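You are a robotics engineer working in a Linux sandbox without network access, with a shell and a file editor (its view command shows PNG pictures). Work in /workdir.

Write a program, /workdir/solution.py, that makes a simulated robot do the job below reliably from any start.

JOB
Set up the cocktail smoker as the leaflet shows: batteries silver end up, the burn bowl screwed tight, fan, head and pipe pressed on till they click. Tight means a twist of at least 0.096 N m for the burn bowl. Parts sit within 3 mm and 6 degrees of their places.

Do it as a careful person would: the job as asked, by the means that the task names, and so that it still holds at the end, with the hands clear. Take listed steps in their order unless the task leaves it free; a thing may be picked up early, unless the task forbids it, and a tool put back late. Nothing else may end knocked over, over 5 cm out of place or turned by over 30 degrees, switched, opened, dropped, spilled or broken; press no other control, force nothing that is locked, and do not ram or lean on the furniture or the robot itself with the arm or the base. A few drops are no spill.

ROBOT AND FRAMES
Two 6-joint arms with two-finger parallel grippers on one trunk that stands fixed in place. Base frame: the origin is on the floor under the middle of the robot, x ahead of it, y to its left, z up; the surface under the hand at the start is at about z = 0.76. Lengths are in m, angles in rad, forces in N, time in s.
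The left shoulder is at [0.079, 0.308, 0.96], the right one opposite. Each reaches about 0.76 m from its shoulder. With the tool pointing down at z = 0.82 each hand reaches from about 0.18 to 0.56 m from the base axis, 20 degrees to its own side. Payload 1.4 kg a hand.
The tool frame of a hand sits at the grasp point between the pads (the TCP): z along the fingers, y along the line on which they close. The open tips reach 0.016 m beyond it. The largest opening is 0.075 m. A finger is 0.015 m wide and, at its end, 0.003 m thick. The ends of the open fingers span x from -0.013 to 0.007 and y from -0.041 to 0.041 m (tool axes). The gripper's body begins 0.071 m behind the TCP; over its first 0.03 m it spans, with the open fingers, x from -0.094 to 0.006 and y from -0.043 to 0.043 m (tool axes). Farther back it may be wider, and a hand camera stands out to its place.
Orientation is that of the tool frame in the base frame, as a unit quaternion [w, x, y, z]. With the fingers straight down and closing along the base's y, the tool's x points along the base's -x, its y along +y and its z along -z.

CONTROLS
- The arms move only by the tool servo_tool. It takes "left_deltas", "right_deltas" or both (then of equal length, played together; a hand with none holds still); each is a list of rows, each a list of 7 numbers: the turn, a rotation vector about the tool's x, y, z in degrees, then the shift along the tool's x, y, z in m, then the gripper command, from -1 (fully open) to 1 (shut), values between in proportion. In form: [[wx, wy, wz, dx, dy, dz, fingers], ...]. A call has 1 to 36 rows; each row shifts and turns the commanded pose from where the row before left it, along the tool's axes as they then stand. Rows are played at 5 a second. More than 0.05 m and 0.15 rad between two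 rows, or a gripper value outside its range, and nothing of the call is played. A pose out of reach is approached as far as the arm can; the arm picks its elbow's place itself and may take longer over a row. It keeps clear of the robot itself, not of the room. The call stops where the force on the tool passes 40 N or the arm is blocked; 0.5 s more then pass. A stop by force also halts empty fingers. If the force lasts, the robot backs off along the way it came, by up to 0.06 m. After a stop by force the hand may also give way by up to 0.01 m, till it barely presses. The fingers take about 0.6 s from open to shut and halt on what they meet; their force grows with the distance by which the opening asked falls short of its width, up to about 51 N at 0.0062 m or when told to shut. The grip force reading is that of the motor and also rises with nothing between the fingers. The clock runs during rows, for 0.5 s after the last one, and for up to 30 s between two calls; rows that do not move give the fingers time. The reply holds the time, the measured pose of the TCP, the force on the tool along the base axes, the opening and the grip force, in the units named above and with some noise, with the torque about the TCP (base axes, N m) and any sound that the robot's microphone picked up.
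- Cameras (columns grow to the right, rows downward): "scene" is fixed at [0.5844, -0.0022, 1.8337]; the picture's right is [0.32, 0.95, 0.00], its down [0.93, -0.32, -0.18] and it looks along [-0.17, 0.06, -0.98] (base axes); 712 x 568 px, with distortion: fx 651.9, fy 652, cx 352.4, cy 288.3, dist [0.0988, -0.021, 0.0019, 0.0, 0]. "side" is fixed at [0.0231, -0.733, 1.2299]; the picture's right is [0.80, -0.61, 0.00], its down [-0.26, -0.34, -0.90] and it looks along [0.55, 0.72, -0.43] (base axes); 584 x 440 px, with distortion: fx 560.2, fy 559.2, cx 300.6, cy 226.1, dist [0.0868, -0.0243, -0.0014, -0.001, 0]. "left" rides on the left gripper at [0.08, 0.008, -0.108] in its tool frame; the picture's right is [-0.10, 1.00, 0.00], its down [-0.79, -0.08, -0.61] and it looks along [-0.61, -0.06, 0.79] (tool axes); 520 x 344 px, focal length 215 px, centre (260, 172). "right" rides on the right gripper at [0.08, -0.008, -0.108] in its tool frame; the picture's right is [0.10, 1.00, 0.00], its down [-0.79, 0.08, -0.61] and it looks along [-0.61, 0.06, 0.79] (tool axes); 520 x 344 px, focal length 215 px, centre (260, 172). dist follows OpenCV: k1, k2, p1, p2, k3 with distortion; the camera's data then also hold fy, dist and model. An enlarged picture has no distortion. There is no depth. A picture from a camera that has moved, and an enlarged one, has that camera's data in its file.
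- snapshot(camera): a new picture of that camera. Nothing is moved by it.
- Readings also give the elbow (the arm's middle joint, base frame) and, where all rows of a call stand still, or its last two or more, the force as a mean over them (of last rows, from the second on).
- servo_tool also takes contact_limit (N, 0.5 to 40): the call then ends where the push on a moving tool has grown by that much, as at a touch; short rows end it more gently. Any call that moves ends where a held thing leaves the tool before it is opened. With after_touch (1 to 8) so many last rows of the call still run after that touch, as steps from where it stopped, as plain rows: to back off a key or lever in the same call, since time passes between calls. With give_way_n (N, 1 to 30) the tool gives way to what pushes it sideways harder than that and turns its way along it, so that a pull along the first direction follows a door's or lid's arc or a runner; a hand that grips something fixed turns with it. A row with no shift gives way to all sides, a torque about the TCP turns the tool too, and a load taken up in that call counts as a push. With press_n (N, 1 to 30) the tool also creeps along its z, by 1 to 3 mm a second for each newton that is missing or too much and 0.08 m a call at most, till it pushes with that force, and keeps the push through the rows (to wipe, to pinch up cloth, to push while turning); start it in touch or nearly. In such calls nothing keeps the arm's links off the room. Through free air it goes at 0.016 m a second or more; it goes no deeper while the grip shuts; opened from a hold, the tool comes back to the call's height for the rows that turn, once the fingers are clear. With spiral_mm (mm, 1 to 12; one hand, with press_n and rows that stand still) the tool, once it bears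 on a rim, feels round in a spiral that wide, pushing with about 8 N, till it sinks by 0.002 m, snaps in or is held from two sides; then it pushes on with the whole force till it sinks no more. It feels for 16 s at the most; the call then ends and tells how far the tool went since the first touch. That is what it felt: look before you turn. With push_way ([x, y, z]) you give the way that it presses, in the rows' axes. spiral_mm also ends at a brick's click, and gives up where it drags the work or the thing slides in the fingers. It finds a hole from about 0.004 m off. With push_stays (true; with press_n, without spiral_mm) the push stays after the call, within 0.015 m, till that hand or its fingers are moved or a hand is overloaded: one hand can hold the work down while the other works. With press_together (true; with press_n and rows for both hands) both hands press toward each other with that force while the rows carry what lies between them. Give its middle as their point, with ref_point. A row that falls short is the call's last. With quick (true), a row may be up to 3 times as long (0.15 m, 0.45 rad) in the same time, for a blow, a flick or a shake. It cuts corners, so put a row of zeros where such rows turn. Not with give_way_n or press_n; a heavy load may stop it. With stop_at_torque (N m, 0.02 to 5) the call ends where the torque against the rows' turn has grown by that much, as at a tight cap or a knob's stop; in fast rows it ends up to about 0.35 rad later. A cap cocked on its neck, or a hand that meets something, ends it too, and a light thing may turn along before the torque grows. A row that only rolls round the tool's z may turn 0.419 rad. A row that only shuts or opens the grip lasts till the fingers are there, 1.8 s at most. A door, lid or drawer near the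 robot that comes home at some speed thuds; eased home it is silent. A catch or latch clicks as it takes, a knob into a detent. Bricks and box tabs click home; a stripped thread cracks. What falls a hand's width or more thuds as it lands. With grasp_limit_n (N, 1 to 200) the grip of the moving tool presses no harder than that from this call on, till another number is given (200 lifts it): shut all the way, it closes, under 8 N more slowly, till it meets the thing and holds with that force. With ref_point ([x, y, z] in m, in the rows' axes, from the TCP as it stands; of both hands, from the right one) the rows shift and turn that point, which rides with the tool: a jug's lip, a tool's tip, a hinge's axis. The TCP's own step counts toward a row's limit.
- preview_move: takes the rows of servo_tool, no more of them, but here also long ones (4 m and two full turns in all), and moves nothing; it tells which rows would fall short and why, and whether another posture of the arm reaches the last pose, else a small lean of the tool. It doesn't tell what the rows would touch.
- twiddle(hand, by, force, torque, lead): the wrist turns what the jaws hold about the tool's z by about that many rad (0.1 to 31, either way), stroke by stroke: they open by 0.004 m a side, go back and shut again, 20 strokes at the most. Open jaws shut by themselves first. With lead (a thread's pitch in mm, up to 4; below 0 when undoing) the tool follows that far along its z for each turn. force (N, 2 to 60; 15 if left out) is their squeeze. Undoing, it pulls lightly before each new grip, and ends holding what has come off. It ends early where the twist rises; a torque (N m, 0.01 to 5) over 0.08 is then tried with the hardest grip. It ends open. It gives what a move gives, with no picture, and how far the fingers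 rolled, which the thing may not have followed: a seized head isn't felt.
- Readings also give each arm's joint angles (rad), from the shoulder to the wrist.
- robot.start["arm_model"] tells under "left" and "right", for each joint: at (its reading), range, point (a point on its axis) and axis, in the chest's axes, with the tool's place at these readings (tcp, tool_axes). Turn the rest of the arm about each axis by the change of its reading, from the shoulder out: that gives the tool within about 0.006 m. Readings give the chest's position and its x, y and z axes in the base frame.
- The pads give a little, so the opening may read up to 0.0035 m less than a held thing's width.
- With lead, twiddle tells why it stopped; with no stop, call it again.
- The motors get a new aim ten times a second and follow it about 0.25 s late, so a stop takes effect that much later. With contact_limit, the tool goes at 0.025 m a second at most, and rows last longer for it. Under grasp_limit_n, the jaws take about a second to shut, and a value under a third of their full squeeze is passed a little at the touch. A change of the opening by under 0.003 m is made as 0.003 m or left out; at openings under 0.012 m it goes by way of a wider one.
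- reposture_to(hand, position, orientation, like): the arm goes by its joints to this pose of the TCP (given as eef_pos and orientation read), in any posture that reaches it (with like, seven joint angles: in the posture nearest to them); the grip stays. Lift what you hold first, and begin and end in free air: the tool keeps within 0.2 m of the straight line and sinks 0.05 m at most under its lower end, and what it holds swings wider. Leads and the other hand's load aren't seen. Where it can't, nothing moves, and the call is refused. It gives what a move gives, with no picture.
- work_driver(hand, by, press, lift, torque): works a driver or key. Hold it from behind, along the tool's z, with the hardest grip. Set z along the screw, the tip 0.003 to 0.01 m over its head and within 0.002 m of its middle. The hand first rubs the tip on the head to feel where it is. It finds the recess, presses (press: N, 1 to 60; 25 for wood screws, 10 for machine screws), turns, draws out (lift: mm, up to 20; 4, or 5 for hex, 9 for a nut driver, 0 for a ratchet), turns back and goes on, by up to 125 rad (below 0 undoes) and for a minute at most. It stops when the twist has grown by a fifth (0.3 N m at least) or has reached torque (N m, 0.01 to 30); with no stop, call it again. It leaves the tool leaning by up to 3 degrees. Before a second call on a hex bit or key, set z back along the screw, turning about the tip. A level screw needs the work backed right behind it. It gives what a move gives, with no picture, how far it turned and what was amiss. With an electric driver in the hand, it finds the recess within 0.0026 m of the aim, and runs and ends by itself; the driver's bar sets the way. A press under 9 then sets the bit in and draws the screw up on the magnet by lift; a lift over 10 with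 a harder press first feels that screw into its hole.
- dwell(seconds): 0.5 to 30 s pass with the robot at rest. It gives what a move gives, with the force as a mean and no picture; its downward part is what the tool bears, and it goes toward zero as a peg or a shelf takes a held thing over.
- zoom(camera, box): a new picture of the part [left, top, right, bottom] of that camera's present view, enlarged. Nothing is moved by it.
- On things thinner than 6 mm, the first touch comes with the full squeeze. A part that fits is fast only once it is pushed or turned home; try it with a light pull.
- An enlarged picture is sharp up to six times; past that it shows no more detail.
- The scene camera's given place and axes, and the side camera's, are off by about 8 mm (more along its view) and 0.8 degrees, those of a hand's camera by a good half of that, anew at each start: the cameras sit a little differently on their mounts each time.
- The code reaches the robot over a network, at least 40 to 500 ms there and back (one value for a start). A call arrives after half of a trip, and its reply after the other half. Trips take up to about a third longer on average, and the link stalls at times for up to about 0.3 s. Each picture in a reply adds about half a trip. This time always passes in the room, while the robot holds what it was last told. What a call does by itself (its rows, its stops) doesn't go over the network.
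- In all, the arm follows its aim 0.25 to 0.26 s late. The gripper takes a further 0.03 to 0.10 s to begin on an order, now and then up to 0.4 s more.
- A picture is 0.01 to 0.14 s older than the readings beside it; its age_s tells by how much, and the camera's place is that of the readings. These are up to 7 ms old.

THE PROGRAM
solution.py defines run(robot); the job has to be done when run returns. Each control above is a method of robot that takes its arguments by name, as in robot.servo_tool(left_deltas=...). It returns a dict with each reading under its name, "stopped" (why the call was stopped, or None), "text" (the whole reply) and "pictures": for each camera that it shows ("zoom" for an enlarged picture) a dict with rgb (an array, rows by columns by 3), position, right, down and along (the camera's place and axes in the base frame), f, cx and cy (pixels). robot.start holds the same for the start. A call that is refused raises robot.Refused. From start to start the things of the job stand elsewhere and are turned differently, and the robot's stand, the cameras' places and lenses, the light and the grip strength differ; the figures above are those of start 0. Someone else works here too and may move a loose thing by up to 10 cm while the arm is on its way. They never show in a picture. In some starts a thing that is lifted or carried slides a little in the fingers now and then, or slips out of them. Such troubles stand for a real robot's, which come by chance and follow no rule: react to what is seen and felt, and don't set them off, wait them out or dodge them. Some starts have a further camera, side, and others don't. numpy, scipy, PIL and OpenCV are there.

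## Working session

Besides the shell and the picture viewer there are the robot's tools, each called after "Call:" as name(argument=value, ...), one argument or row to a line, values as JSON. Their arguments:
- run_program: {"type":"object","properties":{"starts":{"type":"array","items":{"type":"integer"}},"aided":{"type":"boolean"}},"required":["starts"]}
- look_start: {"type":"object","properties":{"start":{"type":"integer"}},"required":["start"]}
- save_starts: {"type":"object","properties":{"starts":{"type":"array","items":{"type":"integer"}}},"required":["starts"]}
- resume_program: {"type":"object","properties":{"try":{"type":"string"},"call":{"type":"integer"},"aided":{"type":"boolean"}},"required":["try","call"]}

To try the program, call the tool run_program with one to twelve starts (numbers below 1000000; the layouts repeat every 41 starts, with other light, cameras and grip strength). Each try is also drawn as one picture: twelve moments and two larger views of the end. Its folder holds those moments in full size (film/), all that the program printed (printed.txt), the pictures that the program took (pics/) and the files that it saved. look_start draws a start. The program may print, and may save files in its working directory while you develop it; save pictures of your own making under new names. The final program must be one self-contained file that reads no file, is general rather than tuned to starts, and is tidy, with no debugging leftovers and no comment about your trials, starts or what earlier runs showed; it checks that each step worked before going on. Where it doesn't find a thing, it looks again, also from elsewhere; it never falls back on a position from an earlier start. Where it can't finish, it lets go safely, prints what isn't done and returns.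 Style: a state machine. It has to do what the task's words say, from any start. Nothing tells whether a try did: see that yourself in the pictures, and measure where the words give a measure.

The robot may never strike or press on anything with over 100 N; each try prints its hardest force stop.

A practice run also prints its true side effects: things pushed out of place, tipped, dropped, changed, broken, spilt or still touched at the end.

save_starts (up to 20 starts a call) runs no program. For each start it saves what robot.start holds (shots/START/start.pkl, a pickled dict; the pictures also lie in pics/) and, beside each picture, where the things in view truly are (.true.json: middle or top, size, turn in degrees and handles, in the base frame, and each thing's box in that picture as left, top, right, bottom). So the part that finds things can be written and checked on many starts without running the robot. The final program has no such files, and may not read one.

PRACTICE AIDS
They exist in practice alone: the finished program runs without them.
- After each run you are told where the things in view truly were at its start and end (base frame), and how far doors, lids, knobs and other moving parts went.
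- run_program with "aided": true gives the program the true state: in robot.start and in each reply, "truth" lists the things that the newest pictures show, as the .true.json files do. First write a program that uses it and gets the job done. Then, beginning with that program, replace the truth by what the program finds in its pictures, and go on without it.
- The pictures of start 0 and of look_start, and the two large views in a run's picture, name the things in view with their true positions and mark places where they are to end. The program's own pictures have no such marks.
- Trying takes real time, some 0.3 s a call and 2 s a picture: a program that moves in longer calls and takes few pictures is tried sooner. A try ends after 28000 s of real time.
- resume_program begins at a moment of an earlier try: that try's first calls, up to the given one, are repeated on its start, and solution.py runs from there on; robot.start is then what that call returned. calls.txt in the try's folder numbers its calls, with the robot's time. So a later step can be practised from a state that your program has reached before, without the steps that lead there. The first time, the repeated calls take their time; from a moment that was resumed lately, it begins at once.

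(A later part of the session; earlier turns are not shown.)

Call:
run_program(
  starts=[123,124,125,126,127,128,129,130,131,132,133,134],
)

```text
start 123: the program ran to its end; ended at 1170 s after 790 calls; force stops 0; side effects: none; picture: runs/051_start123/film.png
truly, at the start (base frame, m): battery middle [0.517, -0.176, 0.799], turned -90.0 degrees; battery middle [0.516, -0.228, 0.799], turned -90.0 degrees; oak pellet middle [0.516, -0.28, 0.789], turned -90.0 degrees; rocks glass middle [0.466, 0.255, 0.792], turned -93.0 degrees; ice ball middle [0.486, 0.369, 0.783], turned -103.0 degrees; smoke dome middle [0.651, 0.307, 0.825], turned -105.0 degrees; fan wheel middle [0.439, -0.176, 0.767], turned -88.0 degrees; smoker head middle [0.402, -0.26, 0.782], turned -96.0 degrees; burn bowl middle [0.377, -0.368, 0.773], turned -105.0 degrees; smoke pipe middle [0.623, -0.338, 0.815], turned 72.0 degrees; saucer middle [0.171, -0.816, 0.93], turned 176.0 degrees; smoker board middle [0.546, 0.009, 0.806], turned -94.0 degrees; hibiscus bottle middle [0.491, -0.717, 0.793], turned -1.0 degrees; top left island unit drawer middle [-0.063, -0.727, 0.783], slid to 0.0 (shut 0.0, open 0.475); ice mould middle [0.486, 0.369, 0.765], turned -103.0 degrees
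truly, at the end (base frame, m): battery middle [0.552, -0.055, 0.829], turned -74.0 degrees; battery middle [0.532, -0.053, 0.829], turned -73.0 degrees; oak pellet middle [0.539, -0.091, 0.891], turned -64.0 degrees; rocks glass middle [0.55, 0.071, 0.812], turned -115.0 degrees; ice ball middle [0.551, 0.071, 0.81], turned -134.0 degrees; smoke dome middle [0.551, 0.07, 0.845], turned -127.0 degrees; fan wheel middle [0.539, -0.085, 0.849], turned -77.0 degrees; smoker head middle [0.54, -0.073, 0.857], turned -95.0 degrees; burn bowl middle [0.539, -0.091, 0.877], turned 113.0 degrees; smoke pipe middle [0.547, 0.01, 0.905], turned -94.0 degrees; saucer middle [0.171, -0.816, 0.93], turned 176.0 degrees; ice mould middle [0.486, 0.369, 0.765], turned -103.0 degrees
truly, parts that move: top left island unit drawer slides from 0 (shut) to 475 (open) mm: 0 at the start, 0 to 0 on the way, 0 at the end
The smoker is set up.

start 124: the program ran to its end; ended at 1351 s after 691 calls; force stops 0; side effects: none; picture: runs/051_start124/film.png
truly, at the start (base frame, m): battery middle [0.566, -0.234, 0.799], turned -99.0 degrees; battery middle [0.557, -0.285, 0.799], turned -99.0 degrees; oak pellet middle [0.549, -0.337, 0.789], turned -99.0 degrees; rocks glass middle [0.423, 0.205, 0.792], turned -119.0 degrees; ice ball middle [0.543, 0.201, 0.783], turned -132.0 degrees; smoke dome middle [0.673, 0.304, 0.825], turned -70.0 degrees; fan wheel middle [0.471, -0.196, 0.767], turned -129.0 degrees; smoker head middle [0.421, -0.303, 0.782], turned -122.0 degrees; burn bowl middle [0.548, -0.4, 0.773], turned -108.0 degrees; smoke pipe middle [0.72, -0.333, 0.815], turned 81.0 degrees; saucer middle [0.191, -0.82, 0.93], turned 177.0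 degrees; smoker board middle [0.556, 0.01, 0.806], turned -93.0 degrees; top left island unit drawer middle [-0.044, -0.734, 0.783], slid to 0.0 (shut 0.0, open 0.475); ice mould middle [0.543, 0.201, 0.765], turned -132.0 degrees; hibiscus bottle middle [0.51, -0.717, 0.793], turned 0.0 degrees
truly, at the end (base frame, m): battery middle [0.562, -0.054, 0.829], turned -75.0 degrees; battery middle [0.542, -0.053, 0.829], turned -77.0 degrees; oak pellet middle [0.55, -0.09, 0.891], turned -63.0 degrees; rocks glass middle [0.559, 0.072, 0.812], turned -126.0 degrees; ice ball middle [0.56, 0.072, 0.81], turned -146.0 degrees; smoke dome middle [0.559, 0.071, 0.845], turned -95.0 degrees; fan wheel middle [0.55, -0.084, 0.849], turned -68.0 degrees; smoker head middle [0.551, -0.072, 0.857], turned -93.0 degrees; burn bowl middle [0.551, -0.09, 0.877], turned 108.0 degrees; smoke pipe middle [0.556, 0.011, 0.905], turned -92.0 degrees; saucer middle [0.191, -0.82, 0.93], turned 177.0 degrees
truly, parts that move: top left island unit drawer slides from 0 (shut) to 475 (open) mm: 0 at the start, 0 to 0 on the way, 0 at the end
The smoker is set up.

start 125: the program ran to its end; ended at 1138 s after 833 calls; force stops 0; side effects: none; picture: runs/051_start125/film.png
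truly, at the start (base frame, m): battery middle [0.518, -0.104, 0.799], turned -74.0 degrees; battery middle [0.532, -0.154, 0.799], turned -74.0 degrees; oak pellet middle [0.546, -0.204, 0.789], turned -74.0 degrees; rocks glass middle [0.337, 0.311, 0.792], turned -90.0 degrees; ice ball middle [0.464, 0.449, 0.783], turned -121.0 degrees; smoke dome middle [0.519, 0.323, 0.825], turned -80.0 degrees; fan wheel middle [0.385, -0.079, 0.767], turned -57.0 degrees; smoker head middle [0.421, -0.212, 0.782], turned -61.0 degrees; burn bowl middle [0.484, -0.287, 0.773], turned -99.0 degrees; smoke pipe middle [0.637, -0.21, 0.815], turned 88.0 degrees; saucer middle [0.276, -0.767, 0.93], turned -175.0 degrees; smoker board middle [0.519, 0.107, 0.806], turned -85.0 degrees; top left island unit drawer middle [0.031, -0.714, 0.783], slid to 0.0 (shut 0.0, open 0.475); hibiscus bottle middle [0.577, -0.619, 0.793], turned 8.0 degrees; parts holder middle [0.532, -0.154, 0.774], turned -74.0 degrees; leaflet middle [0.692, 0.114, 0.905], turned -84.0 degrees
truly, at the end (base frame, m): battery middle [0.534, 0.044, 0.829], turned -44.0 degrees; battery middle [0.514, 0.042, 0.829], turned -59.0 degrees; oak pellet middle [0.528, 0.007, 0.89], turned -52.0 degrees; rocks glass middle [0.514, 0.168, 0.812], turned -106.0 degrees; ice ball middle [0.515, 0.168, 0.81], turned -147.0 degrees; smoke dome middle [0.513, 0.168, 0.845], turned -95.0 degrees; fan wheel middle [0.526, 0.012, 0.849], turned -68.0 degrees; smoker head middle [0.525, 0.024, 0.857], turned -86.0 degrees; burn bowl middle [0.527, 0.007, 0.876], turned 106.0 degrees; smoke pipe middle [0.519, 0.108, 0.904], turned -85.0 degrees; saucer middle [0.276, -0.767, 0.93], turned -175.0 degrees; shot glass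 middle [0.093, -0.792, 0.95], turned -175.0 degrees; ice mould middle [0.464, 0.449, 0.765], turned -121.0 degrees; top left island unit drawer middle [0.031, -0.714, 0.783], slid to 0.0 (shut 0.0, open 0.475)
truly, parts that move: top left island unit drawer slides from 0 (shut) to 475 (open) mm: 0 at the start, 0 to 0 on the way, 0 at the end
The smoker is set up.

start 126: the program ran to its end; ended at 1163 s after 792 calls; force stops 0; side effects: none; picture: runs/051_start126/film.png
truly, at the start (base frame, m): battery middle [0.531, -0.216, 0.799], turned -80.0 degrees; battery middle [0.54, -0.268, 0.799], turned -80.0 degrees; oak pellet middle [0.549, -0.319, 0.789], turned -80.0 degrees; rocks glass middle [0.4, 0.235, 0.792], turned -108.0 degrees; ice ball middle [0.485, 0.312, 0.783], turned -88.0 degrees; smoke dome middle [0.651, 0.309, 0.825], turned -68.0 degrees; fan wheel middle [0.412, -0.186, 0.767], turned -111.0 degrees; smoker head middle [0.414, -0.325, 0.782], turned -93.0 degrees; burn bowl middle [0.506, -0.39, 0.773], turned -108.0 degrees; smoke pipe middle [0.709, -0.353, 0.815], turned 101.0 degrees; parts holder middle [0.54, -0.268, 0.774], turned -80.0 degrees; smoker board middle [0.538, -0.008, 0.806], turned -95.0 degrees; ice mould middle [0.485, 0.312, 0.765], turned -88.0 degrees; leaflet middle [0.704, -0.022, 0.905], turned -94.0 degrees
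truly, at the end (base frame, m): battery middle [0.543, -0.073, 0.829], turned -56.0 degrees; battery middle [0.523, -0.071, 0.829], turned -74.0 degrees; oak pellet middle [0.529, -0.109, 0.89], turned -63.0 degrees; rocks glass middle [0.544, 0.053, 0.812], turned -130.0 degrees; ice ball middle [0.546, 0.052, 0.81], turned -119.0 degrees; smoke dome middle [0.543, 0.052, 0.845], turned -89.0 degrees; fan wheel middle [0.53, -0.103, 0.849], turned -74.0 degrees; smoker head middle [0.531, -0.091, 0.857], turned -95.0 degrees; burn bowl middle [0.529, -0.109, 0.876], turned 111.0 degrees; smoke pipe middle [0.538, -0.008, 0.905], turned -95.0 degrees; saucer middle [0.152, -0.828, 0.93], turned 175.0 degrees; ice mould middle [0.485, 0.312, 0.765], turned -88.0 degrees
The smoker is set up.

start 127: the program did not end by itself; ended at 909 s after 517 calls; force stops 0; side effects: none; picture: runs/051_start127/film.png
truly, at the start (base frame, m): battery middle [0.529, -0.101, 0.799], turned -87.0 degrees; battery middle [0.532, -0.153, 0.799], turned -87.0 degrees; oak pellet middle [0.535, -0.205, 0.789], turned -87.0 degrees; rocks glass middle [0.355, 0.265, 0.792], turned -88.0 degrees; ice ball middle [0.36, 0.401, 0.783], turned -88.0 degrees; smoke dome middle [0.55, 0.388, 0.825], turned -66.0 degrees; fan wheel middle [0.418, -0.115, 0.767], turned -49.0 degrees; smoker head middle [0.46, -0.233, 0.782], turned -87.0 degrees; burn bowl middle [0.408, -0.302, 0.773], turned -88.0 degrees; smoke pipe middle [0.622, -0.246, 0.815], turned 86.0 degrees; saucer middle [0.233, -0.778, 0.93], turned -179.0 degrees; smoker board middle [0.528, 0.08, 0.806], turned -89.0 degrees; hibiscus bottle middle [0.542, -0.648, 0.793], turned 4.0 degrees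; top left island unit drawer middle [-0.008, -0.711, 0.783], slid to 0.0 (shut 0.0, open 0.475); ice mould middle [0.36, 0.401, 0.765], turned -88.0 degrees; parts holder middle [0.532, -0.153, 0.774], turned -87.0 degrees
truly, at the end (base frame, m): battery middle [0.539, 0.017, 0.829], turned -69.0 degrees; battery middle [0.519, 0.016, 0.829], turned -83.0 degrees; oak pellet middle [0.529, -0.021, 0.891], turned -58.0 degrees; rocks glass middle [0.352, 0.265, 0.792], turned -87.0 degrees; ice ball middle [0.36, 0.401, 0.783], turned -88.0 degrees; smoke dome middle [0.55, 0.388, 0.825], turned -66.0 degrees; fan wheel middle [0.53, -0.015, 0.849], turned -71.0 degrees; smoker head middle [0.529, -0.003, 0.857], turned -89.0 degrees; burn bowl middle [0.53, -0.021, 0.877], turned 133.0 degrees; smoke pipe middle [0.622, -0.246, 0.815], turned 86.0 degrees; ice mould middle [0.36, 0.401, 0.765], turned -88.0 degrees; saucer middle [0.233, -0.778, 0.93], turned -179.0 degrees; shot glass middle [0.049, -0.792, 0.95], turned -179.0 degrees
truly, parts that move: top left island unit drawer slides from 0 (shut) to 475 (open) mm: 0 at the start, 0 to 0 on the way, 0 at the end
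The glass has left the fingers.

start 128: the program ran to its end; ended at 1151 s after 688 calls; force stops 0; side effects: none; picture: runs/051_start128/film.png
truly, at the start (base frame, m): battery middle [0.524, -0.221, 0.799], turned -99.0 degrees; battery middle [0.516, -0.272, 0.799], turned -99.0 degrees; oak pellet middle [0.507, -0.324, 0.789], turned -99.0 degrees; rocks glass middle [0.401, 0.184, 0.792], turned -62.0 degrees; ice ball middle [0.441, 0.339, 0.783], turned -70.0 degrees; smoke dome middle [0.562, 0.293, 0.825], turned -92.0 degrees; fan wheel middle [0.455, -0.2, 0.767], turned -95.0 degrees; smoker head middle [0.374, -0.285, 0.782], turned -107.0 degrees; burn bowl middle [0.39, -0.384, 0.773], turned -73.0 degrees; smoke pipe middle [0.683, -0.343, 0.815], turned 53.0 degrees; parts holder middle [0.516, -0.272, 0.774], turned -99.0 degrees; smoker board middle [0.519, 0.004, 0.806], turned -96.0 degrees; ice mould middle [0.441, 0.339, 0.765], turned -70.0 degrees; parts holder middle [0.683, -0.344, 0.791], turned -127.0 degrees; leaflet middle [0.686, -0.021, 0.905], turned -98.0 degrees
truly, at the end (base frame, m): battery middle [0.523, -0.06, 0.829], turned -75.0 degrees; battery middle [0.502, -0.058, 0.829], turned -77.0 degrees; oak pellet middle [0.509, -0.097, 0.89], turned -65.0 degrees; rocks glass middle [0.525, 0.065, 0.812], turned -87.0 degrees; ice ball middle [0.525, 0.064, 0.81], turned -105.0 degrees; smoke dome middle [0.523, 0.066, 0.845], turned -117.0 degrees; fan wheel middle [0.509, -0.09, 0.849], turned -73.0 degrees; smoker head middle [0.511, -0.078, 0.857], turned -95.0 degrees; burn bowl middle [0.509, -0.096, 0.876], turned 145.0 degrees; smoke pipe middle [0.518, 0.005, 0.904], turned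 -95.0 degrees; saucer middle [0.123, -0.812, 0.93], turned 174.0 degrees; ice mould middle [0.441, 0.339, 0.765], turned -70.0 degrees
The smoker is set up.

start 129: the program did not end by itself; ended at 84 s after 73 calls; force stops 0; side effects: none; picture: runs/051_start129/film.png
truly, at the start (base frame, m): battery middle [0.54, -0.213, 0.799], turned -104.0 degrees; battery middle [0.528, -0.263, 0.799], turned -104.0 degrees; oak pellet middle [0.515, -0.314, 0.789], turned -104.0 degrees; rocks glass middle [0.392, 0.179, 0.792], turned -124.0 degrees; ice ball middle [0.444, 0.276, 0.783], turned -106.0 degrees; smoke dome middle [0.573, 0.319, 0.825], turned -113.0 degrees; fan wheel middle [0.412, -0.068, 0.767], turned -80.0 degrees; smoker head middle [0.389, -0.259, 0.782], turned -88.0 degrees; burn bowl middle [0.35, -0.329, 0.773], turned -81.0 degrees; smoke pipe middle [0.644, -0.307, 0.815], turned 101.0 degrees; saucer middle [0.194, -0.804, 0.93], turned 178.0 degrees; smoker board middle [0.539, 0.034, 0.806], turned -92.0 degrees; ice mould middle [0.444, 0.276, 0.765], turned -106.0 degrees; hibiscus bottle middle [0.51, -0.693, 0.793], turned 1.0 degrees; top left island unit drawer middle [-0.044, -0.722, 0.783], slid to 0.0 (shut 0.0, open 0.475); parts holder middle [0.528, -0.263, 0.774], turned -104.0 degrees
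truly, at the end (base frame, m): battery middle [0.54, -0.213, 0.799], turned -104.0 degrees; battery middle [0.528, -0.263, 0.799], turned -104.0 degrees; oak pellet middle [0.515, -0.314, 0.789], turned -104.0 degrees; rocks glass middle [0.392, 0.179, 0.792], turned -124.0 degrees; ice ball middle [0.444, 0.276, 0.783], turned -106.0 degrees; smoke dome middle [0.573, 0.319, 0.825], turned -113.0 degrees; fan wheel middle [0.412, -0.068, 0.767], turned -80.0 degrees; smoker head middle [0.389, -0.259, 0.782], turned -88.0 degrees; burn bowl middle [0.35, -0.329, 0.773], turned -81.0 degrees; smoke pipe middle [0.644, -0.307, 0.815], turned 101.0 degrees; saucer middle [0.194, -0.804, 0.93], turned 178.0 degrees; ice mould middle [0.444, 0.276, 0.765], turned -106.0 degrees
truly, parts that move: top left island unit drawer slides from 0 (shut) to 475 (open) mm: 0 at the start, 0 to 0 on the way, 0 at the end

start 130: the program ran to its end; ended at 1352 s after 709 calls; force stops 0; side effects: none; picture: runs/051_start130/film.png
truly, at the start (base frame, m): battery middle [0.525, -0.087, 0.799], turned -81.0 degrees; battery middle [0.533, -0.138, 0.799], turned -81.0 degrees; oak pellet middle [0.542, -0.189, 0.789], turned -81.0 degrees; rocks glass middle [0.37, 0.267, 0.792], turned -78.0 degrees; ice ball middle [0.366, 0.417, 0.783], turned -62.0 degrees; smoke dome middle [0.531, 0.406, 0.825], turned -94.0 degrees; fan wheel middle [0.387, 0.01, 0.767], turned -73.0 degrees; smoker head middle [0.459, -0.208, 0.782], turned -87.0 degrees; burn bowl middle [0.375, -0.238, 0.773], turned -67.0 degrees; smoke pipe middle [0.659, -0.206, 0.815], turned 110.0 degrees; smoker board middle [0.516, 0.121, 0.806], turned -84.0 degrees; ice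 mould middle [0.366, 0.417, 0.765], turned -62.0 degrees; leaflet middle [0.676, 0.122, 0.905], turned -83.0 degrees; hibiscus bottle middle [0.587, -0.603, 0.793], turned 9.0 degrees; parts holder middle [0.533, -0.138, 0.774], turned -81.0 degrees
truly, at the end (base frame, m): battery middle [0.533, 0.06, 0.829], turned -76.0 degrees; battery middle [0.512, 0.057, 0.829], turned -55.0 degrees; oak pellet middle [0.526, 0.021, 0.89], turned -53.0 degrees; rocks glass middle [0.509, 0.182, 0.812], turned -94.0 degrees; ice ball middle [0.51, 0.183, 0.81], turned -99.0 degrees; smoke dome middle [0.508, 0.182, 0.845], turned -111.0 degrees; fan wheel middle [0.525, 0.027, 0.849], turned -92.0 degrees; smoker head middle [0.524, 0.039, 0.857], turned -85.0 degrees; burn bowl middle [0.526, 0.021, 0.876], turned 116.0 degrees; smoke pipe middle [0.516, 0.122, 0.905], turned -83.0 degrees; saucer middle [0.289, -0.757, 0.93], turned -174.0 degrees; ice mould middle [0.366, 0.417, 0.765], turned -62.0 degrees; shot glass middle [0.106, -0.786, 0.95], turned -174.0 degrees
The smoker is set up.

start 131: the program did not end by itself; ended at 108 s after 73 calls; force stops 0; side effects: none; picture: runs/051_start131/film.png
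truly, at the start (base frame, m): battery middle [0.531, -0.171, 0.799], turned -61.0 degrees; battery middle [0.556, -0.216, 0.799], turned -61.0 degrees; oak pellet middle [0.581, -0.262, 0.789], turned -61.0 degrees; rocks glass middle [0.427, 0.336, 0.792], turned -85.0 degrees; ice ball middle [0.534, 0.294, 0.783], turned -87.0 degrees; smoke dome middle [0.637, 0.387, 0.825], turned -82.0 degrees; fan wheel middle [0.384, -0.095, 0.767], turned -82.0 degrees; smoker head middle [0.424, -0.236, 0.782], turned -95.0 degrees; burn bowl middle [0.462, -0.314, 0.773], turned -90.0 degrees; smoke pipe middle [0.727, -0.227, 0.815], turned 70.0 degrees; saucer middle [0.27, -0.778, 0.93], turned -176.0 degrees; shot glass middle [0.086, -0.801, 0.95], turned -176.0 degrees; top left island unit drawer middle [0.025, -0.722, 0.783], slid to 0.0 (shut 0.0, open 0.475); ice mould middle [0.534, 0.294, 0.765], turned -87.0 degrees; hibiscus bottle middle [0.572, -0.634, 0.793], turned 7.0 degrees
truly, at the end (base frame, m): battery middle [0.531, -0.171, 0.799], turned -61.0 degrees; battery middle [0.556, -0.216, 0.799], turned -61.0 degrees; oak pellet middle [0.581, -0.262, 0.789], turned -61.0 degrees; rocks glass middle [0.427, 0.336, 0.792], turned -85.0 degrees; ice ball middle [0.534, 0.294, 0.783], turned -87.0 degrees; smoke dome middle [0.637, 0.387, 0.825], turned -82.0 degrees; fan wheel middle [0.384, -0.095, 0.767], turned -82.0 degrees; smoker head middle [0.424, -0.236, 0.782], turned -95.0 degrees; burn bowl middle [0.462, -0.314, 0.773], turned -90.0 degrees; smoke pipe middle [0.727, -0.227, 0.815], turned 70.0 degrees; saucer middle [0.27, -0.778, 0.93], turned -176.0 degrees; shot glass middle [0.086, -0.801, 0.95], turned -176.0 degrees
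truly, parts that move: top left island unit drawer slides from 0 (shut) to 475 (open) mm: 0 at the start, 0 to 0 on the way, 0 at the end

start 132: the program did not end by itself; ended at 76 s after 73 calls; force stops 0; side effects: none; picture: runs/051_start132/film.png
truly, at the start (base frame, m): battery middle [0.57, -0.206, 0.799], turned -110.0 degrees; battery middle [0.553, -0.255, 0.799], turned -110.0 degrees; oak pellet middle [0.535, -0.304, 0.789], turned -110.0 degrees; rocks glass middle [0.469, 0.262, 0.792], turned -103.0 degrees; ice ball middle [0.472, 0.405, 0.783], turned -60.0 degrees; smoke dome middle [0.624, 0.361, 0.825], turned -103.0 degrees; fan wheel middle [0.493, -0.117, 0.767], turned -100.0 degrees; smoker head middle [0.43, -0.214, 0.782], turned -114.0 degrees; burn bowl middle [0.45, -0.308, 0.773], turned -104.0 degrees; smoke pipe middle [0.698, -0.267, 0.815], turned 102.0 degrees; saucer middle [0.235, -0.785, 0.93], turned -179.0 degrees; smoker board middle [0.536, 0.07, 0.806], turned -89.0 degrees; top left island unit drawer middle [-0.006, -0.716, 0.783], slid to 0.0 (shut 0.0, open 0.475); hibiscus bottle middle [0.545, -0.658, 0.793], turned 4.0 degrees; parts holder middle [0.553, -0.255, 0.774], turned -110.0 degrees
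truly, at the end (base frame, m): battery middle [0.57, -0.206, 0.799], turned -110.0 degrees; battery middle [0.553, -0.255, 0.799], turned -110.0 degrees; oak pellet middle [0.535, -0.304, 0.789], turned -110.0 degrees; rocks glass middle [0.469, 0.262, 0.792], turned -103.0 degrees; ice ball middle [0.472, 0.405, 0.783], turned -60.0 degrees; smoke dome middle [0.624, 0.361, 0.825], turned -103.0 degrees; fan wheel middle [0.493, -0.117, 0.767], turned -100.0 degrees; smoker head middle [0.43, -0.214, 0.782], turned -114.0 degrees; burn bowl middle [0.45, -0.308, 0.773], turned -104.0 degrees; smoke pipe middle [0.698, -0.267, 0.815], turned 102.0 degrees; saucer middle [0.235, -0.785, 0.93], turned -179.0 degrees; ice mould middle [0.472, 0.405, 0.765], turned -60.0 degrees
truly, parts that move: top left island unit drawer slides from 0 (shut) to 475 (open) mm: 0 at the start, 0 to 0 on the way, 0 at the end

start 133: the program ran to its end; ended at 1233 s after 793 calls; force stops 0; side effects: none; picture: runs/051_start133/film.png
truly, at the start (base frame, m): battery middle [0.587, -0.155, 0.799], turned -114.0 degrees; battery middle [0.566, -0.203, 0.799], turned -114.0 degrees; oak pellet middle [0.544, -0.25, 0.789], turned -114.0 degrees; rocks glass middle [0.406, 0.328, 0.792], turned -89.0 degrees; ice ball middle [0.466, 0.441, 0.783], turned -55.0 degrees; smoke dome middle [0.584, 0.395, 0.825], turned -82.0 degrees; fan wheel middle [0.388, -0.136, 0.767], turned -99.0 degrees; smoker head middle [0.422, -0.218, 0.782], turned -125.0 degrees; burn bowl middle [0.395, -0.325, 0.773], turned -86.0 degrees; smoke pipe middle [0.68, -0.227, 0.815], turned 91.0 degrees; smoker board middle [0.524, 0.105, 0.806], turned -85.0 degrees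; parts holder middle [0.566, -0.203, 0.774], turned -114.0 degrees; leaflet middle [0.689, 0.112, 0.905], turned -83.0 degrees; parts holder middle [0.68, -0.228, 0.791], turned -89.0 degrees; ice mould middle [0.466, 0.441, 0.765], turned -55.0 degrees
truly, at the end (base frame, m): battery middle [0.54, 0.043, 0.829], turned -85.0 degrees; battery middle [0.519, 0.041, 0.829], turned -91.0 degrees; oak pellet middle [0.533, 0.004, 0.89], turned -79.0 degrees; rocks glass middle [0.517, 0.166, 0.812], turned -105.0 degrees; ice ball middle [0.519, 0.165, 0.81], turned -91.0 degrees; smoke dome middle [0.517, 0.166, 0.845], turned -98.0 degrees; fan wheel middle [0.532, 0.011, 0.849], turned -92.0 degrees; smoker head middle [0.531, 0.023, 0.857], turned -85.0 degrees; burn bowl middle [0.533, 0.005, 0.876], turned 139.0 degrees; smoke pipe middle [0.523, 0.106, 0.904], turned -84.0 degrees; saucer middle [0.29, -0.771, 0.93], turned -175.0 degrees; shot glass middle [0.106, -0.798, 0.95], turned -175.0 degrees; ice mould middle [0.466, 0.441, 0.765], turned -55.0 degrees; top left island unit drawer middle [0.044, -0.721, 0.783], slid to 0.0 (shut 0.0, open 0.475)
truly, parts that move: top left island unit drawer slides from 0 (shut) to 475 (open) mm: 0 at the start, 0 to 0 on the way, 0 at the end
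The smoker is set up.

start 134: the program ran to its end; ended at 953 s after 672 calls; force stops 0; side effects: none; picture: runs/051_start134/film.png
truly, at the start (base frame, m): battery middle [0.498, -0.197, 0.799], turned -85.0 degrees; battery middle [0.503, -0.249, 0.799], turned -85.0 degrees; oak pellet middle [0.507, -0.3, 0.789], turned -85.0 degrees; rocks glass middle [0.4, 0.227, 0.792], turned -105.0 degrees; ice ball middle [0.483, 0.261, 0.783], turned -110.0 degrees; smoke dome middle [0.62, 0.326, 0.825], turned -109.0 degrees; fan wheel middle [0.364, -0.112, 0.767], turned -121.0 degrees; smoker head middle [0.386, -0.298, 0.782], turned -87.0 degrees; burn bowl middle [0.439, -0.376, 0.773], turned -100.0 degrees; smoke pipe middle [0.616, -0.338, 0.815], turned 77.0 degrees; parts holder middle [0.503, -0.249, 0.774], turned -85.0 degrees; smoker board middle [0.531, 0.011, 0.806], turned -94.0 degrees; parts holder middle [0.616, -0.339, 0.791], turned -103.0 degrees; ice mould middle [0.483, 0.261, 0.765], turned -110.0 degrees; leaflet middle [0.691, -0.007, 0.905], turned -94.0 degrees
truly, at the end (base frame, m): battery middle [0.537, -0.053, 0.829], turned -54.0 degrees; battery middle [0.516, -0.052, 0.829], turned -74.0 degrees; oak pellet middle [0.524, -0.09, 0.89], turned -64.0 degrees; rocks glass middle [0.535, 0.073, 0.812], turned -129.0 degrees; ice ball middle [0.538, 0.076, 0.81], turned -129.0 degrees; smoke dome middle [0.535, 0.072, 0.845], turned -133.0 degrees; fan wheel middle [0.525, -0.083, 0.849], turned -103.0 degrees; smoker head middle [0.525, -0.071, 0.857], turned -93.0 degrees; burn bowl middle [0.524, -0.089, 0.876], turned 126.0 degrees; smoke pipe middle [0.53, 0.012, 0.904], turned -94.0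 degrees; saucer middle [0.158, -0.815, 0.93], turned 176.0 degrees
The smoker is set up.
```

```bash
cd /workdir; for s in 127 129 131 132; do echo "#### $s"; ls runs/051_start$s | head -20 | tr '\n' ' '; echo; tail -n 8 runs/051_start$s/printed.txt; tail -n 14 runs/051_start$s/log.txt | cut -c1-200; tail -n 3 runs/051_start$s/calls.txt | cut -c1-200; done
```

```text
#### 127
calls.txt ck_0.pkl ck_104.pkl ck_134.pkl ck_140.pkl ck_149.pkl ck_159.pkl ck_209.pkl ck_215.pkl ck_224.pkl ck_233.pkl ck_259.pkl ck_267.pkl ck_276.pkl ck_286.pkl ck_314.pkl ck_324.pkl ck_333.pkl ck_342.pkl ck_435.pkl 
The glass has left the fingers.
== release ['pellet'] t 860.0 real 2259 call 484
  grip (23.1, 200) 23.1 0.0
== check ['pellet'] t 863.5 real 2265 call 486
  grip (75.0,) 74.9 0.0
  locate pellet 0.89 63 moved [-0.6 -0.1 0.0 deg | 0.1 -1.0 0.2 mm] goal [-0.6 -0.1 0.0 deg | 0.1 -1.0 0.2 mm] 2
== approach ['glass'] t 865.4 real 2279 call 495
  plan ('left', '1.9', '(0 15)', '(-20 15)') None
  locate glass 0.86 139 moved [0.1 -0.2 -0.0 deg | 3.1 3.6 -4.1 mm] 1
  locate glass 0.86 139 moved [0.2 -0.3 0.0 deg | 0.6 0.7 -0.3 mm] 1
== grasp ['glass'] t 877.5 real 2295 call 499
  settle True [-0.11  0.3  -1.78]
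  grip (0, 20) 56.4 21.6
== lost ['glass'] t 893.6 real 2315 call 505
== find ['glass'] t 895.6 real 2317 call 506
515 907.7 s zoom
516 908.3 s zoom
517 908.8 s zoom
#### 129
calls.txt ck_0.pkl ck_64.pkl film film.png log.txt pics printed.txt solution.py trace.txt 
  spot (1, 1, 2, 0.6) 0.90 102 [458.93 245.91 759.45] -0
  spot (1, 1, 3, 0.53) 0.83 135 [587.61 288.92 760.43] -0
  spot (1, 1, 2, 0.42) 0.71 141 [405.93 149.38 760.18] -0
== calibrate ['first battery'] t 6.8 real 64 call 11
  fingers left 0.82 412 [0.2 0.1 -0.2 deg | 2.9 -2.1 -3.4 mm] sd [0.1 0.1 0.1 deg | 0.1 0.0 0.2 mm]
  fingers right 0.86 402 [-0.6 0.0 0.0 deg | 5.2 1.1 -6.7 mm] sd [0.1 0.1 0.1 deg | 0.1 0.0 0.1 mm]
  spot (360, 6, 5, 0.55) 0.86 391 [555.37   4.43 760.76] -92
  register True [-0.7 -0.8 0.5 deg | -1.4 -0.0 -5.2 mm]
== find ['first battery'] t 80.6 real 191 call 64
  spot (360, 8, 4, 0.55) 0.82 389 [ 529.42 -266.43  761.46] -104
  spot (360, 8, 4, 0.5) 0.79 343 [ 646.27 -311.6   759.81] 101
  spot (360, 12, 3, 0.55) 0.81 160 [ 391.63 -262.39  759.83] -88
  spot (36, 12, 1.5, 0.6) 0.84 169 [413.99 -70.13 760.11] -8
  spot (1, 1, 1.5, 0.55) 0.81 111 [ 351.57 -332.75  759.42] 0
71 83.8 s zoom
72 84.0 s zoom
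73 84.3 s zoom
#### 131
calls.txt ck_0.pkl ck_64.pkl film film.png log.txt pics printed.txt solution.py trace.txt 
  spot (360, 8, 4, 0.55) 0.80 395 [ 563.28 -223.08  762.58] -62
  spot (360, 8, 4, 0.5) 0.83 340 [ 737.04 -236.04  757.45] 71
  spot (360, 12, 3, 0.55) 0.81 159 [ 432.82 -243.75  759.07] -94
  spot (36, 12, 1.5, 0.6) 0.88 170 [ 392.61 -101.9   760.07] -10
  spot (1, 1, 1.5, 0.55) 0.77 111 [ 470.32 -321.84  759.17] 0
  spot (1, 1, 2, 0.6) 0.92 101 [542.91 287.19 759.8 ] -0
  spot (1, 1, 3, 0.53) 0.75 123 [646.23 379.95 759.77] -0
  spot (1, 1, 2, 0.42) 0.72 141 [436.67 330.1  756.62] -0
== calibrate ['first battery'] t 6.1 real 85 call 11
  fingers left 0.86 411 [-0.2 0.0 -0.4 deg | 6.8 6.5 -3.1 mm] sd [0.1 0.1 0.1 deg | 0.1 0.0 0.1 mm]
  fingers right 0.85 428 [-1.0 0.2 -0.6 deg | -1.6 6.1 3.5 mm] sd [0.1 0.1 0.1 deg | 0.1 0.0 0.2 mm]
  spot (360, 6, 5, 0.55) 0.86 379 [532.34  84.95 753.34] -86
  register True [-0.3 -0.2 0.6 deg | 1.8 -9.1 -7.6 mm]
== find ['first battery'] t 99.9 real 264 call 64
71 106.5 s zoom
72 107.0 s zoom
73 107.7 s zoom
#### 132
calls.txt ck_0.pkl ck_64.pkl film film.png log.txt pics printed.txt solution.py trace.txt 
  spot (360, 8, 4, 0.55) 0.79 392 [ 558.61 -238.73  762.07] -109
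  spot (360, 8, 4, 0.5) 0.76 314 [ 704.11 -249.73  760.55] 102
  spot (360, 12, 3, 0.55) 0.84 160 [ 435.03 -199.71  760.23] -113
  spot (36, 12, 1.5, 0.6) 0.92 170 [ 497.2  -101.65  759.88] 9
  spot (1, 1, 1.5, 0.55) 0.83 109 [ 457.19 -293.87  759.17] -0
  spot (1, 1, 2, 0.6) 0.85 104 [470.16 420.37 759.37] -0
  spot (1, 1, 3, 0.53) 0.89 130 [621.93 377.78 760.46] 0
  spot (1, 1, 2, 0.42) 0.69 137 [468.17 276.95 760.27] 0
== calibrate ['first battery'] t 6.7 real 84 call 11
  fingers left 0.83 416 [0.5 -0.1 0.1 deg | 3.8 -0.5 -2.9 mm] sd [0.1 0.1 0.1 deg | 0.1 0.0 0.2 mm]
  fingers right 0.87 409 [-0.0 -0.1 -0.3 deg | 3.7 -1.6 -2.9 mm] sd [0.1 0.1 0.1 deg | 0.1 0.0 0.2 mm]
  spot (360, 6, 5, 0.55) 0.84 368 [537.79  86.16 746.59] -89
  register True [0.3 1.2 1.6 deg | -0.5 -3.7 -16.4 mm]
== find ['first battery'] t 73.4 real 212 call 64
71 75.9 s zoom
72 76.0 s zoom
73 76.1 s zoom
```

```bash
cd /workdir && cat src/sight.py
```

```text
# ---------------------------------------------------------------- seeing

Search = namedtuple("Search", "span step grain least shunned last", defaults=((), None))
SEARCHES = {"rack": Search(360, 8, 4, 0.55), "first battery": Search(1, 1, 1.2, 0.55),
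            "second battery": Search(1, 1, 1.2, 0.55), "pellet": Search(1, 1, 1.2, 0.6), "stand": Search(360, 8, 4, 0.5),
            "pipe": Search(360, 5, 2, 0.55), "head": Search(360, 12, 3, 0.55), "fan": Search(36, 12, 1.5, 0.6),
            "bowl": Search(1, 1, 1.5, 0.55), "mould": Search(1, 1, 2, 0.6), "ice": Search(1, 1, 1.5, 0.55),
            "dome": Search(1, 1, 3, 0.53), "glass": Search(1, 1, 2, 0.42)}
TURNS = {"fan": (-9, 0, 9, 18), "head": (-8, -4, 0, 4, 8), "pipe": (-6, -3, 0, 3, 6), "stand": (-6, -3, 0, 3, 6)}
LOOKOUTS = ((0.33, 0.3, 1.05, 0.4), (0.33, 0.14, 1.02, 0.2), (0.44, 0.36, 1.0, 0.5), (0.27, 0.32, 1.0, 0.1))
BOARD_VIEWS = ((10, 0, 0.16, 0.17), (25, 30, 0.12, 0.15), (20, -40, 0.12, 0.16), (30, 0, 0.08, 0.14),
               (0, 0, 0.22, 0.14), (5, 25, 0.2, 0.2), (35, -20, 0.1, 0.19))


def upright(T):
    return T[2, 2] > 0.7


class Sight:
    """Takes pictures, finds the things in them, and calibrates the arms."""

    def __init__(self, link, room):
        self.link, self.room = link, room
        self.scene, self.landmark = Eye(link, "scene"), SHAPES["board"]
        self.sightings, self.fingers, self.boards, self.outset, self.changes = [], {}, {}, None, None

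    def overview(self, eye, count):
        """A camera's whole view, put together from count by count enlarged parts."""
        boxes = [np.r_[np.maximum(eye.frame * at / count - 4, 0), np.minimum(eye.frame * (at + 1) / count + 4, eye.frame)]
                 for at in corners(range(count), range(count))]
        return View(mosaic([eye.picture(box) for box in boxes]), eye.camera)

    def look(self, eye, points=None, margin=0.0):
        """A view from a camera, enlarged on the points if there are any."""
        box = None
        if points is not None:
            c = apply(inv(eye.camera), points)
            depth = np.maximum(c[:, 2:], 0.03)
            pixels, pad = eye.centre + eye.f * c[:, :2] / depth, eye.f * margin / depth.min()
            low, high = np.clip([pixels.min(0) - pad, pixels.max(0) + pad], 0, eye.frame)
            half = eye.frame / 2 * np.clip(((high - low) / eye.frame).max(), 1 / 6, 1)
            middle = np.clip((low + high) / 2, half, eye.frame - half)
            box = np.r_[middle - half, middle + half]
        view = View(eye.picture(box), eye.camera)
        view.blockers = list(self.room.bodies().values())
        return view

    def prospect(self, arm, T, *hands):
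        """The view, without a picture, that a hand would have at the tool pose T, past these other hands."""
        view = View({"rgb": np.zeros((*arm.frame[::-1], 0)), "f": arm.f, "cx": arm.centre[0], "cy": arm.centre[1]},
                    T @ arm.mount)
        view.blockers = [*self.room.standing().values(), *hands]
        return view

    def overviews(self, first):
        """Views of the table, one after another: from the scene camera, then from the hands, first one first."""
        arms = sorted(self.room.arms.values(), key=lambda arm: arm is not first)
        for arm in arms:
            self.room.park(arm)
        view = self.overview(self.scene, 3)
        self.outset = self.outset or view
        self.changes = view.changes(self.outset)
        yield view
        for lookout, arm in product(LOOKOUTS, arms):
            if not arm.load:
                arm.opening = OPEN
                self.room.hover(arm, *lookout)
                yield self.overview(arm, 3)

    def unchanged(self, shape, T):
        """Tells whether the scene camera has a good sight of where a shape would be, and all looks there as at the outset."""
        self.changes.blockers = list(self.room.standing().values())
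        return self.changes.share(shape, T) > 0.6 and self.changes.colours(self.changes.trace(shape, T).pixels).mean() < 0.5

    def spot(self, view, shape, search):
        """Best fit of a shape that stands on the table or on a ledge, clear of the other things and the shunned places.

        A fit counts for less the more of it is hidden. A thing that has been held may lean; it is sooner
        believed to be near where it was let go, and elsewhere only if something has changed there.
        """
        reach = np.clip((view.eye[2] - TABLE) * (0.09 if search.span > 1 else 0.055), 0.03, 0.1)
        spots = corners(np.arange(0.26 + reach, 0.82, 2 * reach), np.arange(-0.55 + reach, 0.58, 2 * reach), [TABLE])
        spots = spots[view.inside(view.project(spots), -0.1 * view.size.max())]
        poses = [pose(rz(a), p) for a in np.radians(np.arange(0, search.span, search.step)) for p in spots]
        view.blockers = others = list(self.room.bodies().values())
        feet = [T[:2, 3] for name, T in self.room.places.items() if name in PARTS]

        def strayed(T):
            return 0 if search.last is None else np.linalg.norm((T - search.last)[:2, 3])

        def grounded(T):
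            T = moved(T, (view.eye - T[:3, 3]) * (self.room.ground(shape, T[:3, 3], view.eye) - TABLE) / (view.eye[2] - TABLE))
            free = (all(np.linalg.norm(T[:2, 3] - place[:2]) > max(0.7 * shape.box[1, 0], 0.02) for place in search.shunned)
                    and all(np.linalg.norm(T[:2, 3] - foot) > 0.016 for foot in feet)
                    and not (strayed(T) > 0.04 and self.unchanged(shape, T))
                    and self.room.clearance(apply(T, shape.points), others) > -0.015
                    and self.room.clearance(apply(T, [shape.middle]), others) > 0)
            return T if free and view.share(shape, T) > 0.4 else None

        def weighed(T, lean):
            fit = refine([view], shape, T, spread((lean, lean, 6), (6, 6, 2)), 0.006, rounds=4)
            share = view.share(shape, fit.pose)
            margin = fit.support * (share > 0.4) - 0.3 * (1 - share) ** 2 - 0.08 * (lean > 1) - search.least
            return fit._replace(support=search.least + margin / (1 + (strayed(T) / 0.3) ** 2))

        found = sweep(view, shape, poses, 1.45 * reach, search.grain * MM, best=8, grounded=grounded)
        return best_fit([weighed(T, lean) for T in found for lean in ([0.3] if search.last is None else [0.3, 5])])

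    def register(self, view):
        """Puts a view's camera right by the board, and places the board if it is missing. Tells whether it is seen."""
        places, search = self.room.places, Search(360, 6, 5, 0.55)
        known = places.pop("board", None)
        B = self.spot(view, self.landmark, search).pose
        starts = [moved(B, (view.eye - B[:3, 3]) * part) for part in np.linspace(-0.045, 0.045, 7)]
        fit = best_fit([refine([view], self.landmark, T, spread(1, 15), 0.004, rounds=4) for T in starts])
        if fit.support > search.least:
            known = on_ground(fit.pose, TABLE) if known is None else known
            view.camera = known @ inv(fit.pose) @ view.camera
        if known is not None:
            places["board"] = known
        return fit.support > search.least

    def survey(self, view, layouts, margin, **hints):
        """Places the things of whichever layout fits a view from above best, if by more than the margin so far.

        Gives the margin by which their best fit has passed.
        """
        name, places = next(iter(layouts[0])), self.room.places
        found = {member: places.pop(member) for member in layouts[0] if member in places}
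        view = view.matte() if name == "pipe" else view
        for layout in layouts:
            search = SEARCHES[name]._replace(**hints)
            if abs(layout[name][2, 2]) < 0.7 and search.span < 360:
                search = search._replace(span=360, step=12, least=0.6)
            shape = Shape.joined([(SHAPES[member], at) for member, at in layout.items()])
            fit = self.spot(view, shape, search)
            if fit.support - search.least > margin:
                T = on_ground(fit.pose, self.room.ground(shape, fit.pose[:3, 3], view.eye))
                found, margin = {member: T @ at for member, at in layout.items()}, fit.support - search.least
        places.update(found)
        return margin

    def vantage(self, arm, target, tilt, swing, back, up):
        """Tool pose that lies back from and above the target, or None if the arm can't be there."""
        heading = bearing(arm.hand, target) + np.radians(swing) * np.array([0.6, 1])
        T = pose(tool_axes(heading[1], np.radians(tilt)), target + up * UP - back * rz(heading[0])[:, 0])
        free = arm.slack(ik(arm.hand, T)) > 0.12 and self.room.gauge(arm, OPEN)(T) > 0.035
        return T if free else None

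    def post(self, arm, worker, tools, staying):
        """The tool pose from which a hand best sees the board and the load of the working hand at its tool poses.

        Poses near the present one are worth so much more as staying says. None if there is no room anywhere.
        """
        shape, hand = SHAPES[worker.load], hand_shape(round(OPEN))
        target = apply(np.mean(tools, 0) @ worker.hold, shape.middle)
        across = unit(target - (tools[-1] @ worker.mount)[:3, 3])

        def worth(T):
            views = [self.prospect(arm, T, (hand, T), (hand_shape(round(worker.width)), tool)) for tool in tools]
            seen = sum(view.share(shape, tool @ worker.hold) for view, tool in zip(views, tools))
            ray = target - views[0].eye
            return (seen + views[-1].share(self.landmark, self.room.places["board"])
                    + np.linalg.norm(np.cross(across, unit(ray))) - 2 * np.linalg.norm(ray)
                    + staying * (gap(arm.tool, T)[0] < 0.001 + 0.05 * (staying < 0)))

        specs = product((25, 45), -SIDE[arm.hand] * np.array([-15, 0, 15, 30, 45]), (0.19, 0.24, 0.29), (0.07, 0.13))
        posts = [T for T in (arm.tool, *(self.vantage(arm, target, *spec) for spec in specs)) if T is not None
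                 and self.room.clearance(apply(T, hand_skin(round(OPEN))), [(hand, tool) for tool in tools]) > 0.025]
        return max(posts, key=worth, default=None)

    def fit_board(self, arm, reach):
        """Fit of the board, within reach of its known place, as this hand's camera sees it."""
        shape, B = self.landmark, self.room.places["board"]
        views = [self.look(arm)]
        rolls = np.radians(np.arange(-9, 10, 3)) if reach > 0.02 else [0.0]
        axis = unit(B[:3, 3] - views[0].eye)
        found = sweep(views[0], shape, [turned(B, rot(axis * a), B[:3, 3]) for a in rolls], reach, 2 * MM)
        B = best_fit([refine(views, shape, T, spread(4, 10), 0.008, rounds=4) for T in found] or
                     [Fit(B, None, 0, 0, 0)]).pose
        for xs, height in (((45, 120), 85), ((-115, -10), 25)):
            views.append(self.look(arm, apply(B, corners(xs, (-35, 35), (15, height)) * MM), 0.005))
        return refine(views, shape, B, spread(4, 10), 0.004)

    def locate(self, views, name, guesses, reach, slack, rests=False):
        """Fit of a thing that is within reach of one of the guessed poses, the first by preference.

        It may lean off that pose by about slack degrees. If it rests on something, it is about as high as guessed.
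        A single view is searched at several depths.
        """
        shape, cov, fits = SHAPES[name], spread((slack, slack, 5), 4), []
        for T in guesses:
            middle, poses = apply(T, shape.middle), [T @ pose(rz(a)) for a in np.radians(TURNS.get(name, [0]))]
            if rests and not upright(T):
                poses += [turned(T, rz(a), middle) for a in (-0.12, -0.06, 0.06, 0.12)]
            rays = [way * unit(views[0].eye - middle) for way in (1, -1) if len(views) == 1]
            poses += [moved(S, 0.8 * reach * ray * [1, 1, not rests]) for S, ray in product(poses, rays)]
            starts = [S for view in views
                      for S in sweep(view, shape, poses, reach, 0.8 * MM, 2 + len(rays), copy if rests else None)]
            fit = best_fit([refine(views, shape, S, cov, 0.002, rounds=4) for S in (T, *starts)])
            starts = [moved(fit.pose, 0.005 * ray) for ray in rays]
            fits.append(best_fit([fit] + [refine(views, shape, S, cov, 0.002, rounds=4) for S in starts]))
        most = max(fit.count for fit in fits) or 1
        return max(fits, key=lambda fit: fit.support * np.cbrt(fit.count / most) + 0.04 * (fit is fits[0]))

    def board_for(self, arm):
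        """Where this hand's camera has the board, or None if it sees too little of it."""
        known = self.boards.get(arm)
        if known is None or max(gap(known[0], arm.camera)) > 0.0005:
            fits = (self.fit_board(arm, reach) for reach in (0.012, 0.11))
            sound = (fit.pose for fit in fits if fit.support > 0.5 and np.sqrt(np.diag(fit.cov)[3:]).max() < MM)
            self.boards[arm] = arm.camera, next(sound, None)
        return self.boards[arm][1]

    def views_of(self, name, T, reach):
        """Close views of a thing near the pose T on the board, each camera put right by what it sees of the board."""
        views = []
        for arm in self.room.arms.values():
            if self.board_for(arm) is not None:
                change = self.room.places["board"] @ inv(self.board_for(arm))
                views.append(self.look(arm, apply(inv(change) @ T, SHAPES[name].points), reach))
                views[-1].camera = change @ arm.camera
        return views

    def fit_fingers(self, arm, views):
        """Finds the camera's mount from views of the fingers, taken at the present opening."""
        shape, prior = finger_shape(arm.width), inv(arm.given_mount)
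        for view in views:
            view.camera, view.blockers = np.eye(4), []
        cov = adjoint(arm.given_mount) @ spread(0.6, (4, 4, 8)) @ adjoint(arm.given_mount).T
        poses = [moved(prior, depth * unit(prior[:3, 3])) for depth in np.linspace(-0.028, 0.028, 15)]
        starts = [T for view in views for T in sweep(view, shape, poses, 0.018, 0.8 * MM)]
        fit = best_fit([refine(views, shape, T, cov, 0.003, prior, 4) for T in starts])
        if fit.support > 0.45:
            self.fingers[arm.hand] = fit.pose, fit.cov + spread(0.1, 0.2)
        else:
            self.fingers[arm.hand] = prior, cov
        return fit

    def calibrate(self, arm):
        """Views the board from several sides to find the arm's joint offsets. Tells whether enough views fitted."""
        finger_views, count = [], 0
        arm.opening = 44.0
        for spec in BOARD_VIEWS:
            T = self.vantage(arm, apply(self.room.places["board"], [-0.03 * SIDE[arm.hand], 0, 0.03]), *spec)
            if count == 5 or T is None:
                continue
            self.room.travel(arm, T, 0.04)
            fit = self.fit_board(arm, 0.07 if count == 0 else 0.035 if count == 1 else 0.015)
            finger_views.append(self.look(arm, apply(arm.tool, finger_shape(arm.width).points), 0.003))
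            if fit.support > 0.6:
                count += 1
                self.sightings.append((arm, arm.joints - arm.offsets, inv(fit.pose) @ arm.camera))
                self.solve()
        self.fit_fingers(arm, finger_views)
        self.solve()
        return count >= 3

    def calibrate_scene(self):
        view = self.look(self.scene, apply(self.room.places["board"], self.landmark.points), 0.06)
        self.register(view)
        self.scene.mount = view.camera

    def solve(self):
        """Joint offsets, camera mounts and board pose that explain all sightings of the board."""
        arms = list(self.room.arms.values())
        board = self.room.places["board"]
        priors = [self.fingers.get(arm.hand, (inv(arm.given_mount), spread(0.6, 4))) for arm in arms]
        weights = [np.linalg.cholesky(np.linalg.inv(cov)).T for _, cov in priors]

        def unpack(x):
            mounts = [inv(tool @ twist(m)) for (tool, _), m in zip(priors, x[15:].reshape(2, 6))]
            return board @ pose(rz(x[0]), [x[1], x[2], 0]), x[3:15].reshape(2, 6), mounts

        def misses(x):
            B, offsets, mounts = unpack(x)
            out = [x[:3] / [0.015, 0.015, 0.015], x[3:15] / 0.08, weights[0] @ x[15:21], weights[1] @ x[21:]]
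            for arm, q, camera in self.sightings:
                k = arms.index(arm)
                miss = untwist(inv(fk(arm.hand, q + offsets[k]) @ mounts[k]) @ B @ camera)
                out += [np.degrees(miss[:3]) / 0.2, miss[3:] / (0.7 * MM)]
            return np.concatenate(out)

        B, offsets, mounts = unpack(least_squares(misses, np.zeros(27), loss="soft_l1", f_scale=2, x_scale=0.01).x)
        for arm, offset, mount in zip(arms, offsets, mounts):
            arm.offsets, arm.mount = offset, mount
        change = B @ inv(board)
        self.room.places.update({name: change @ T for name, T in self.room.places.items()})
```

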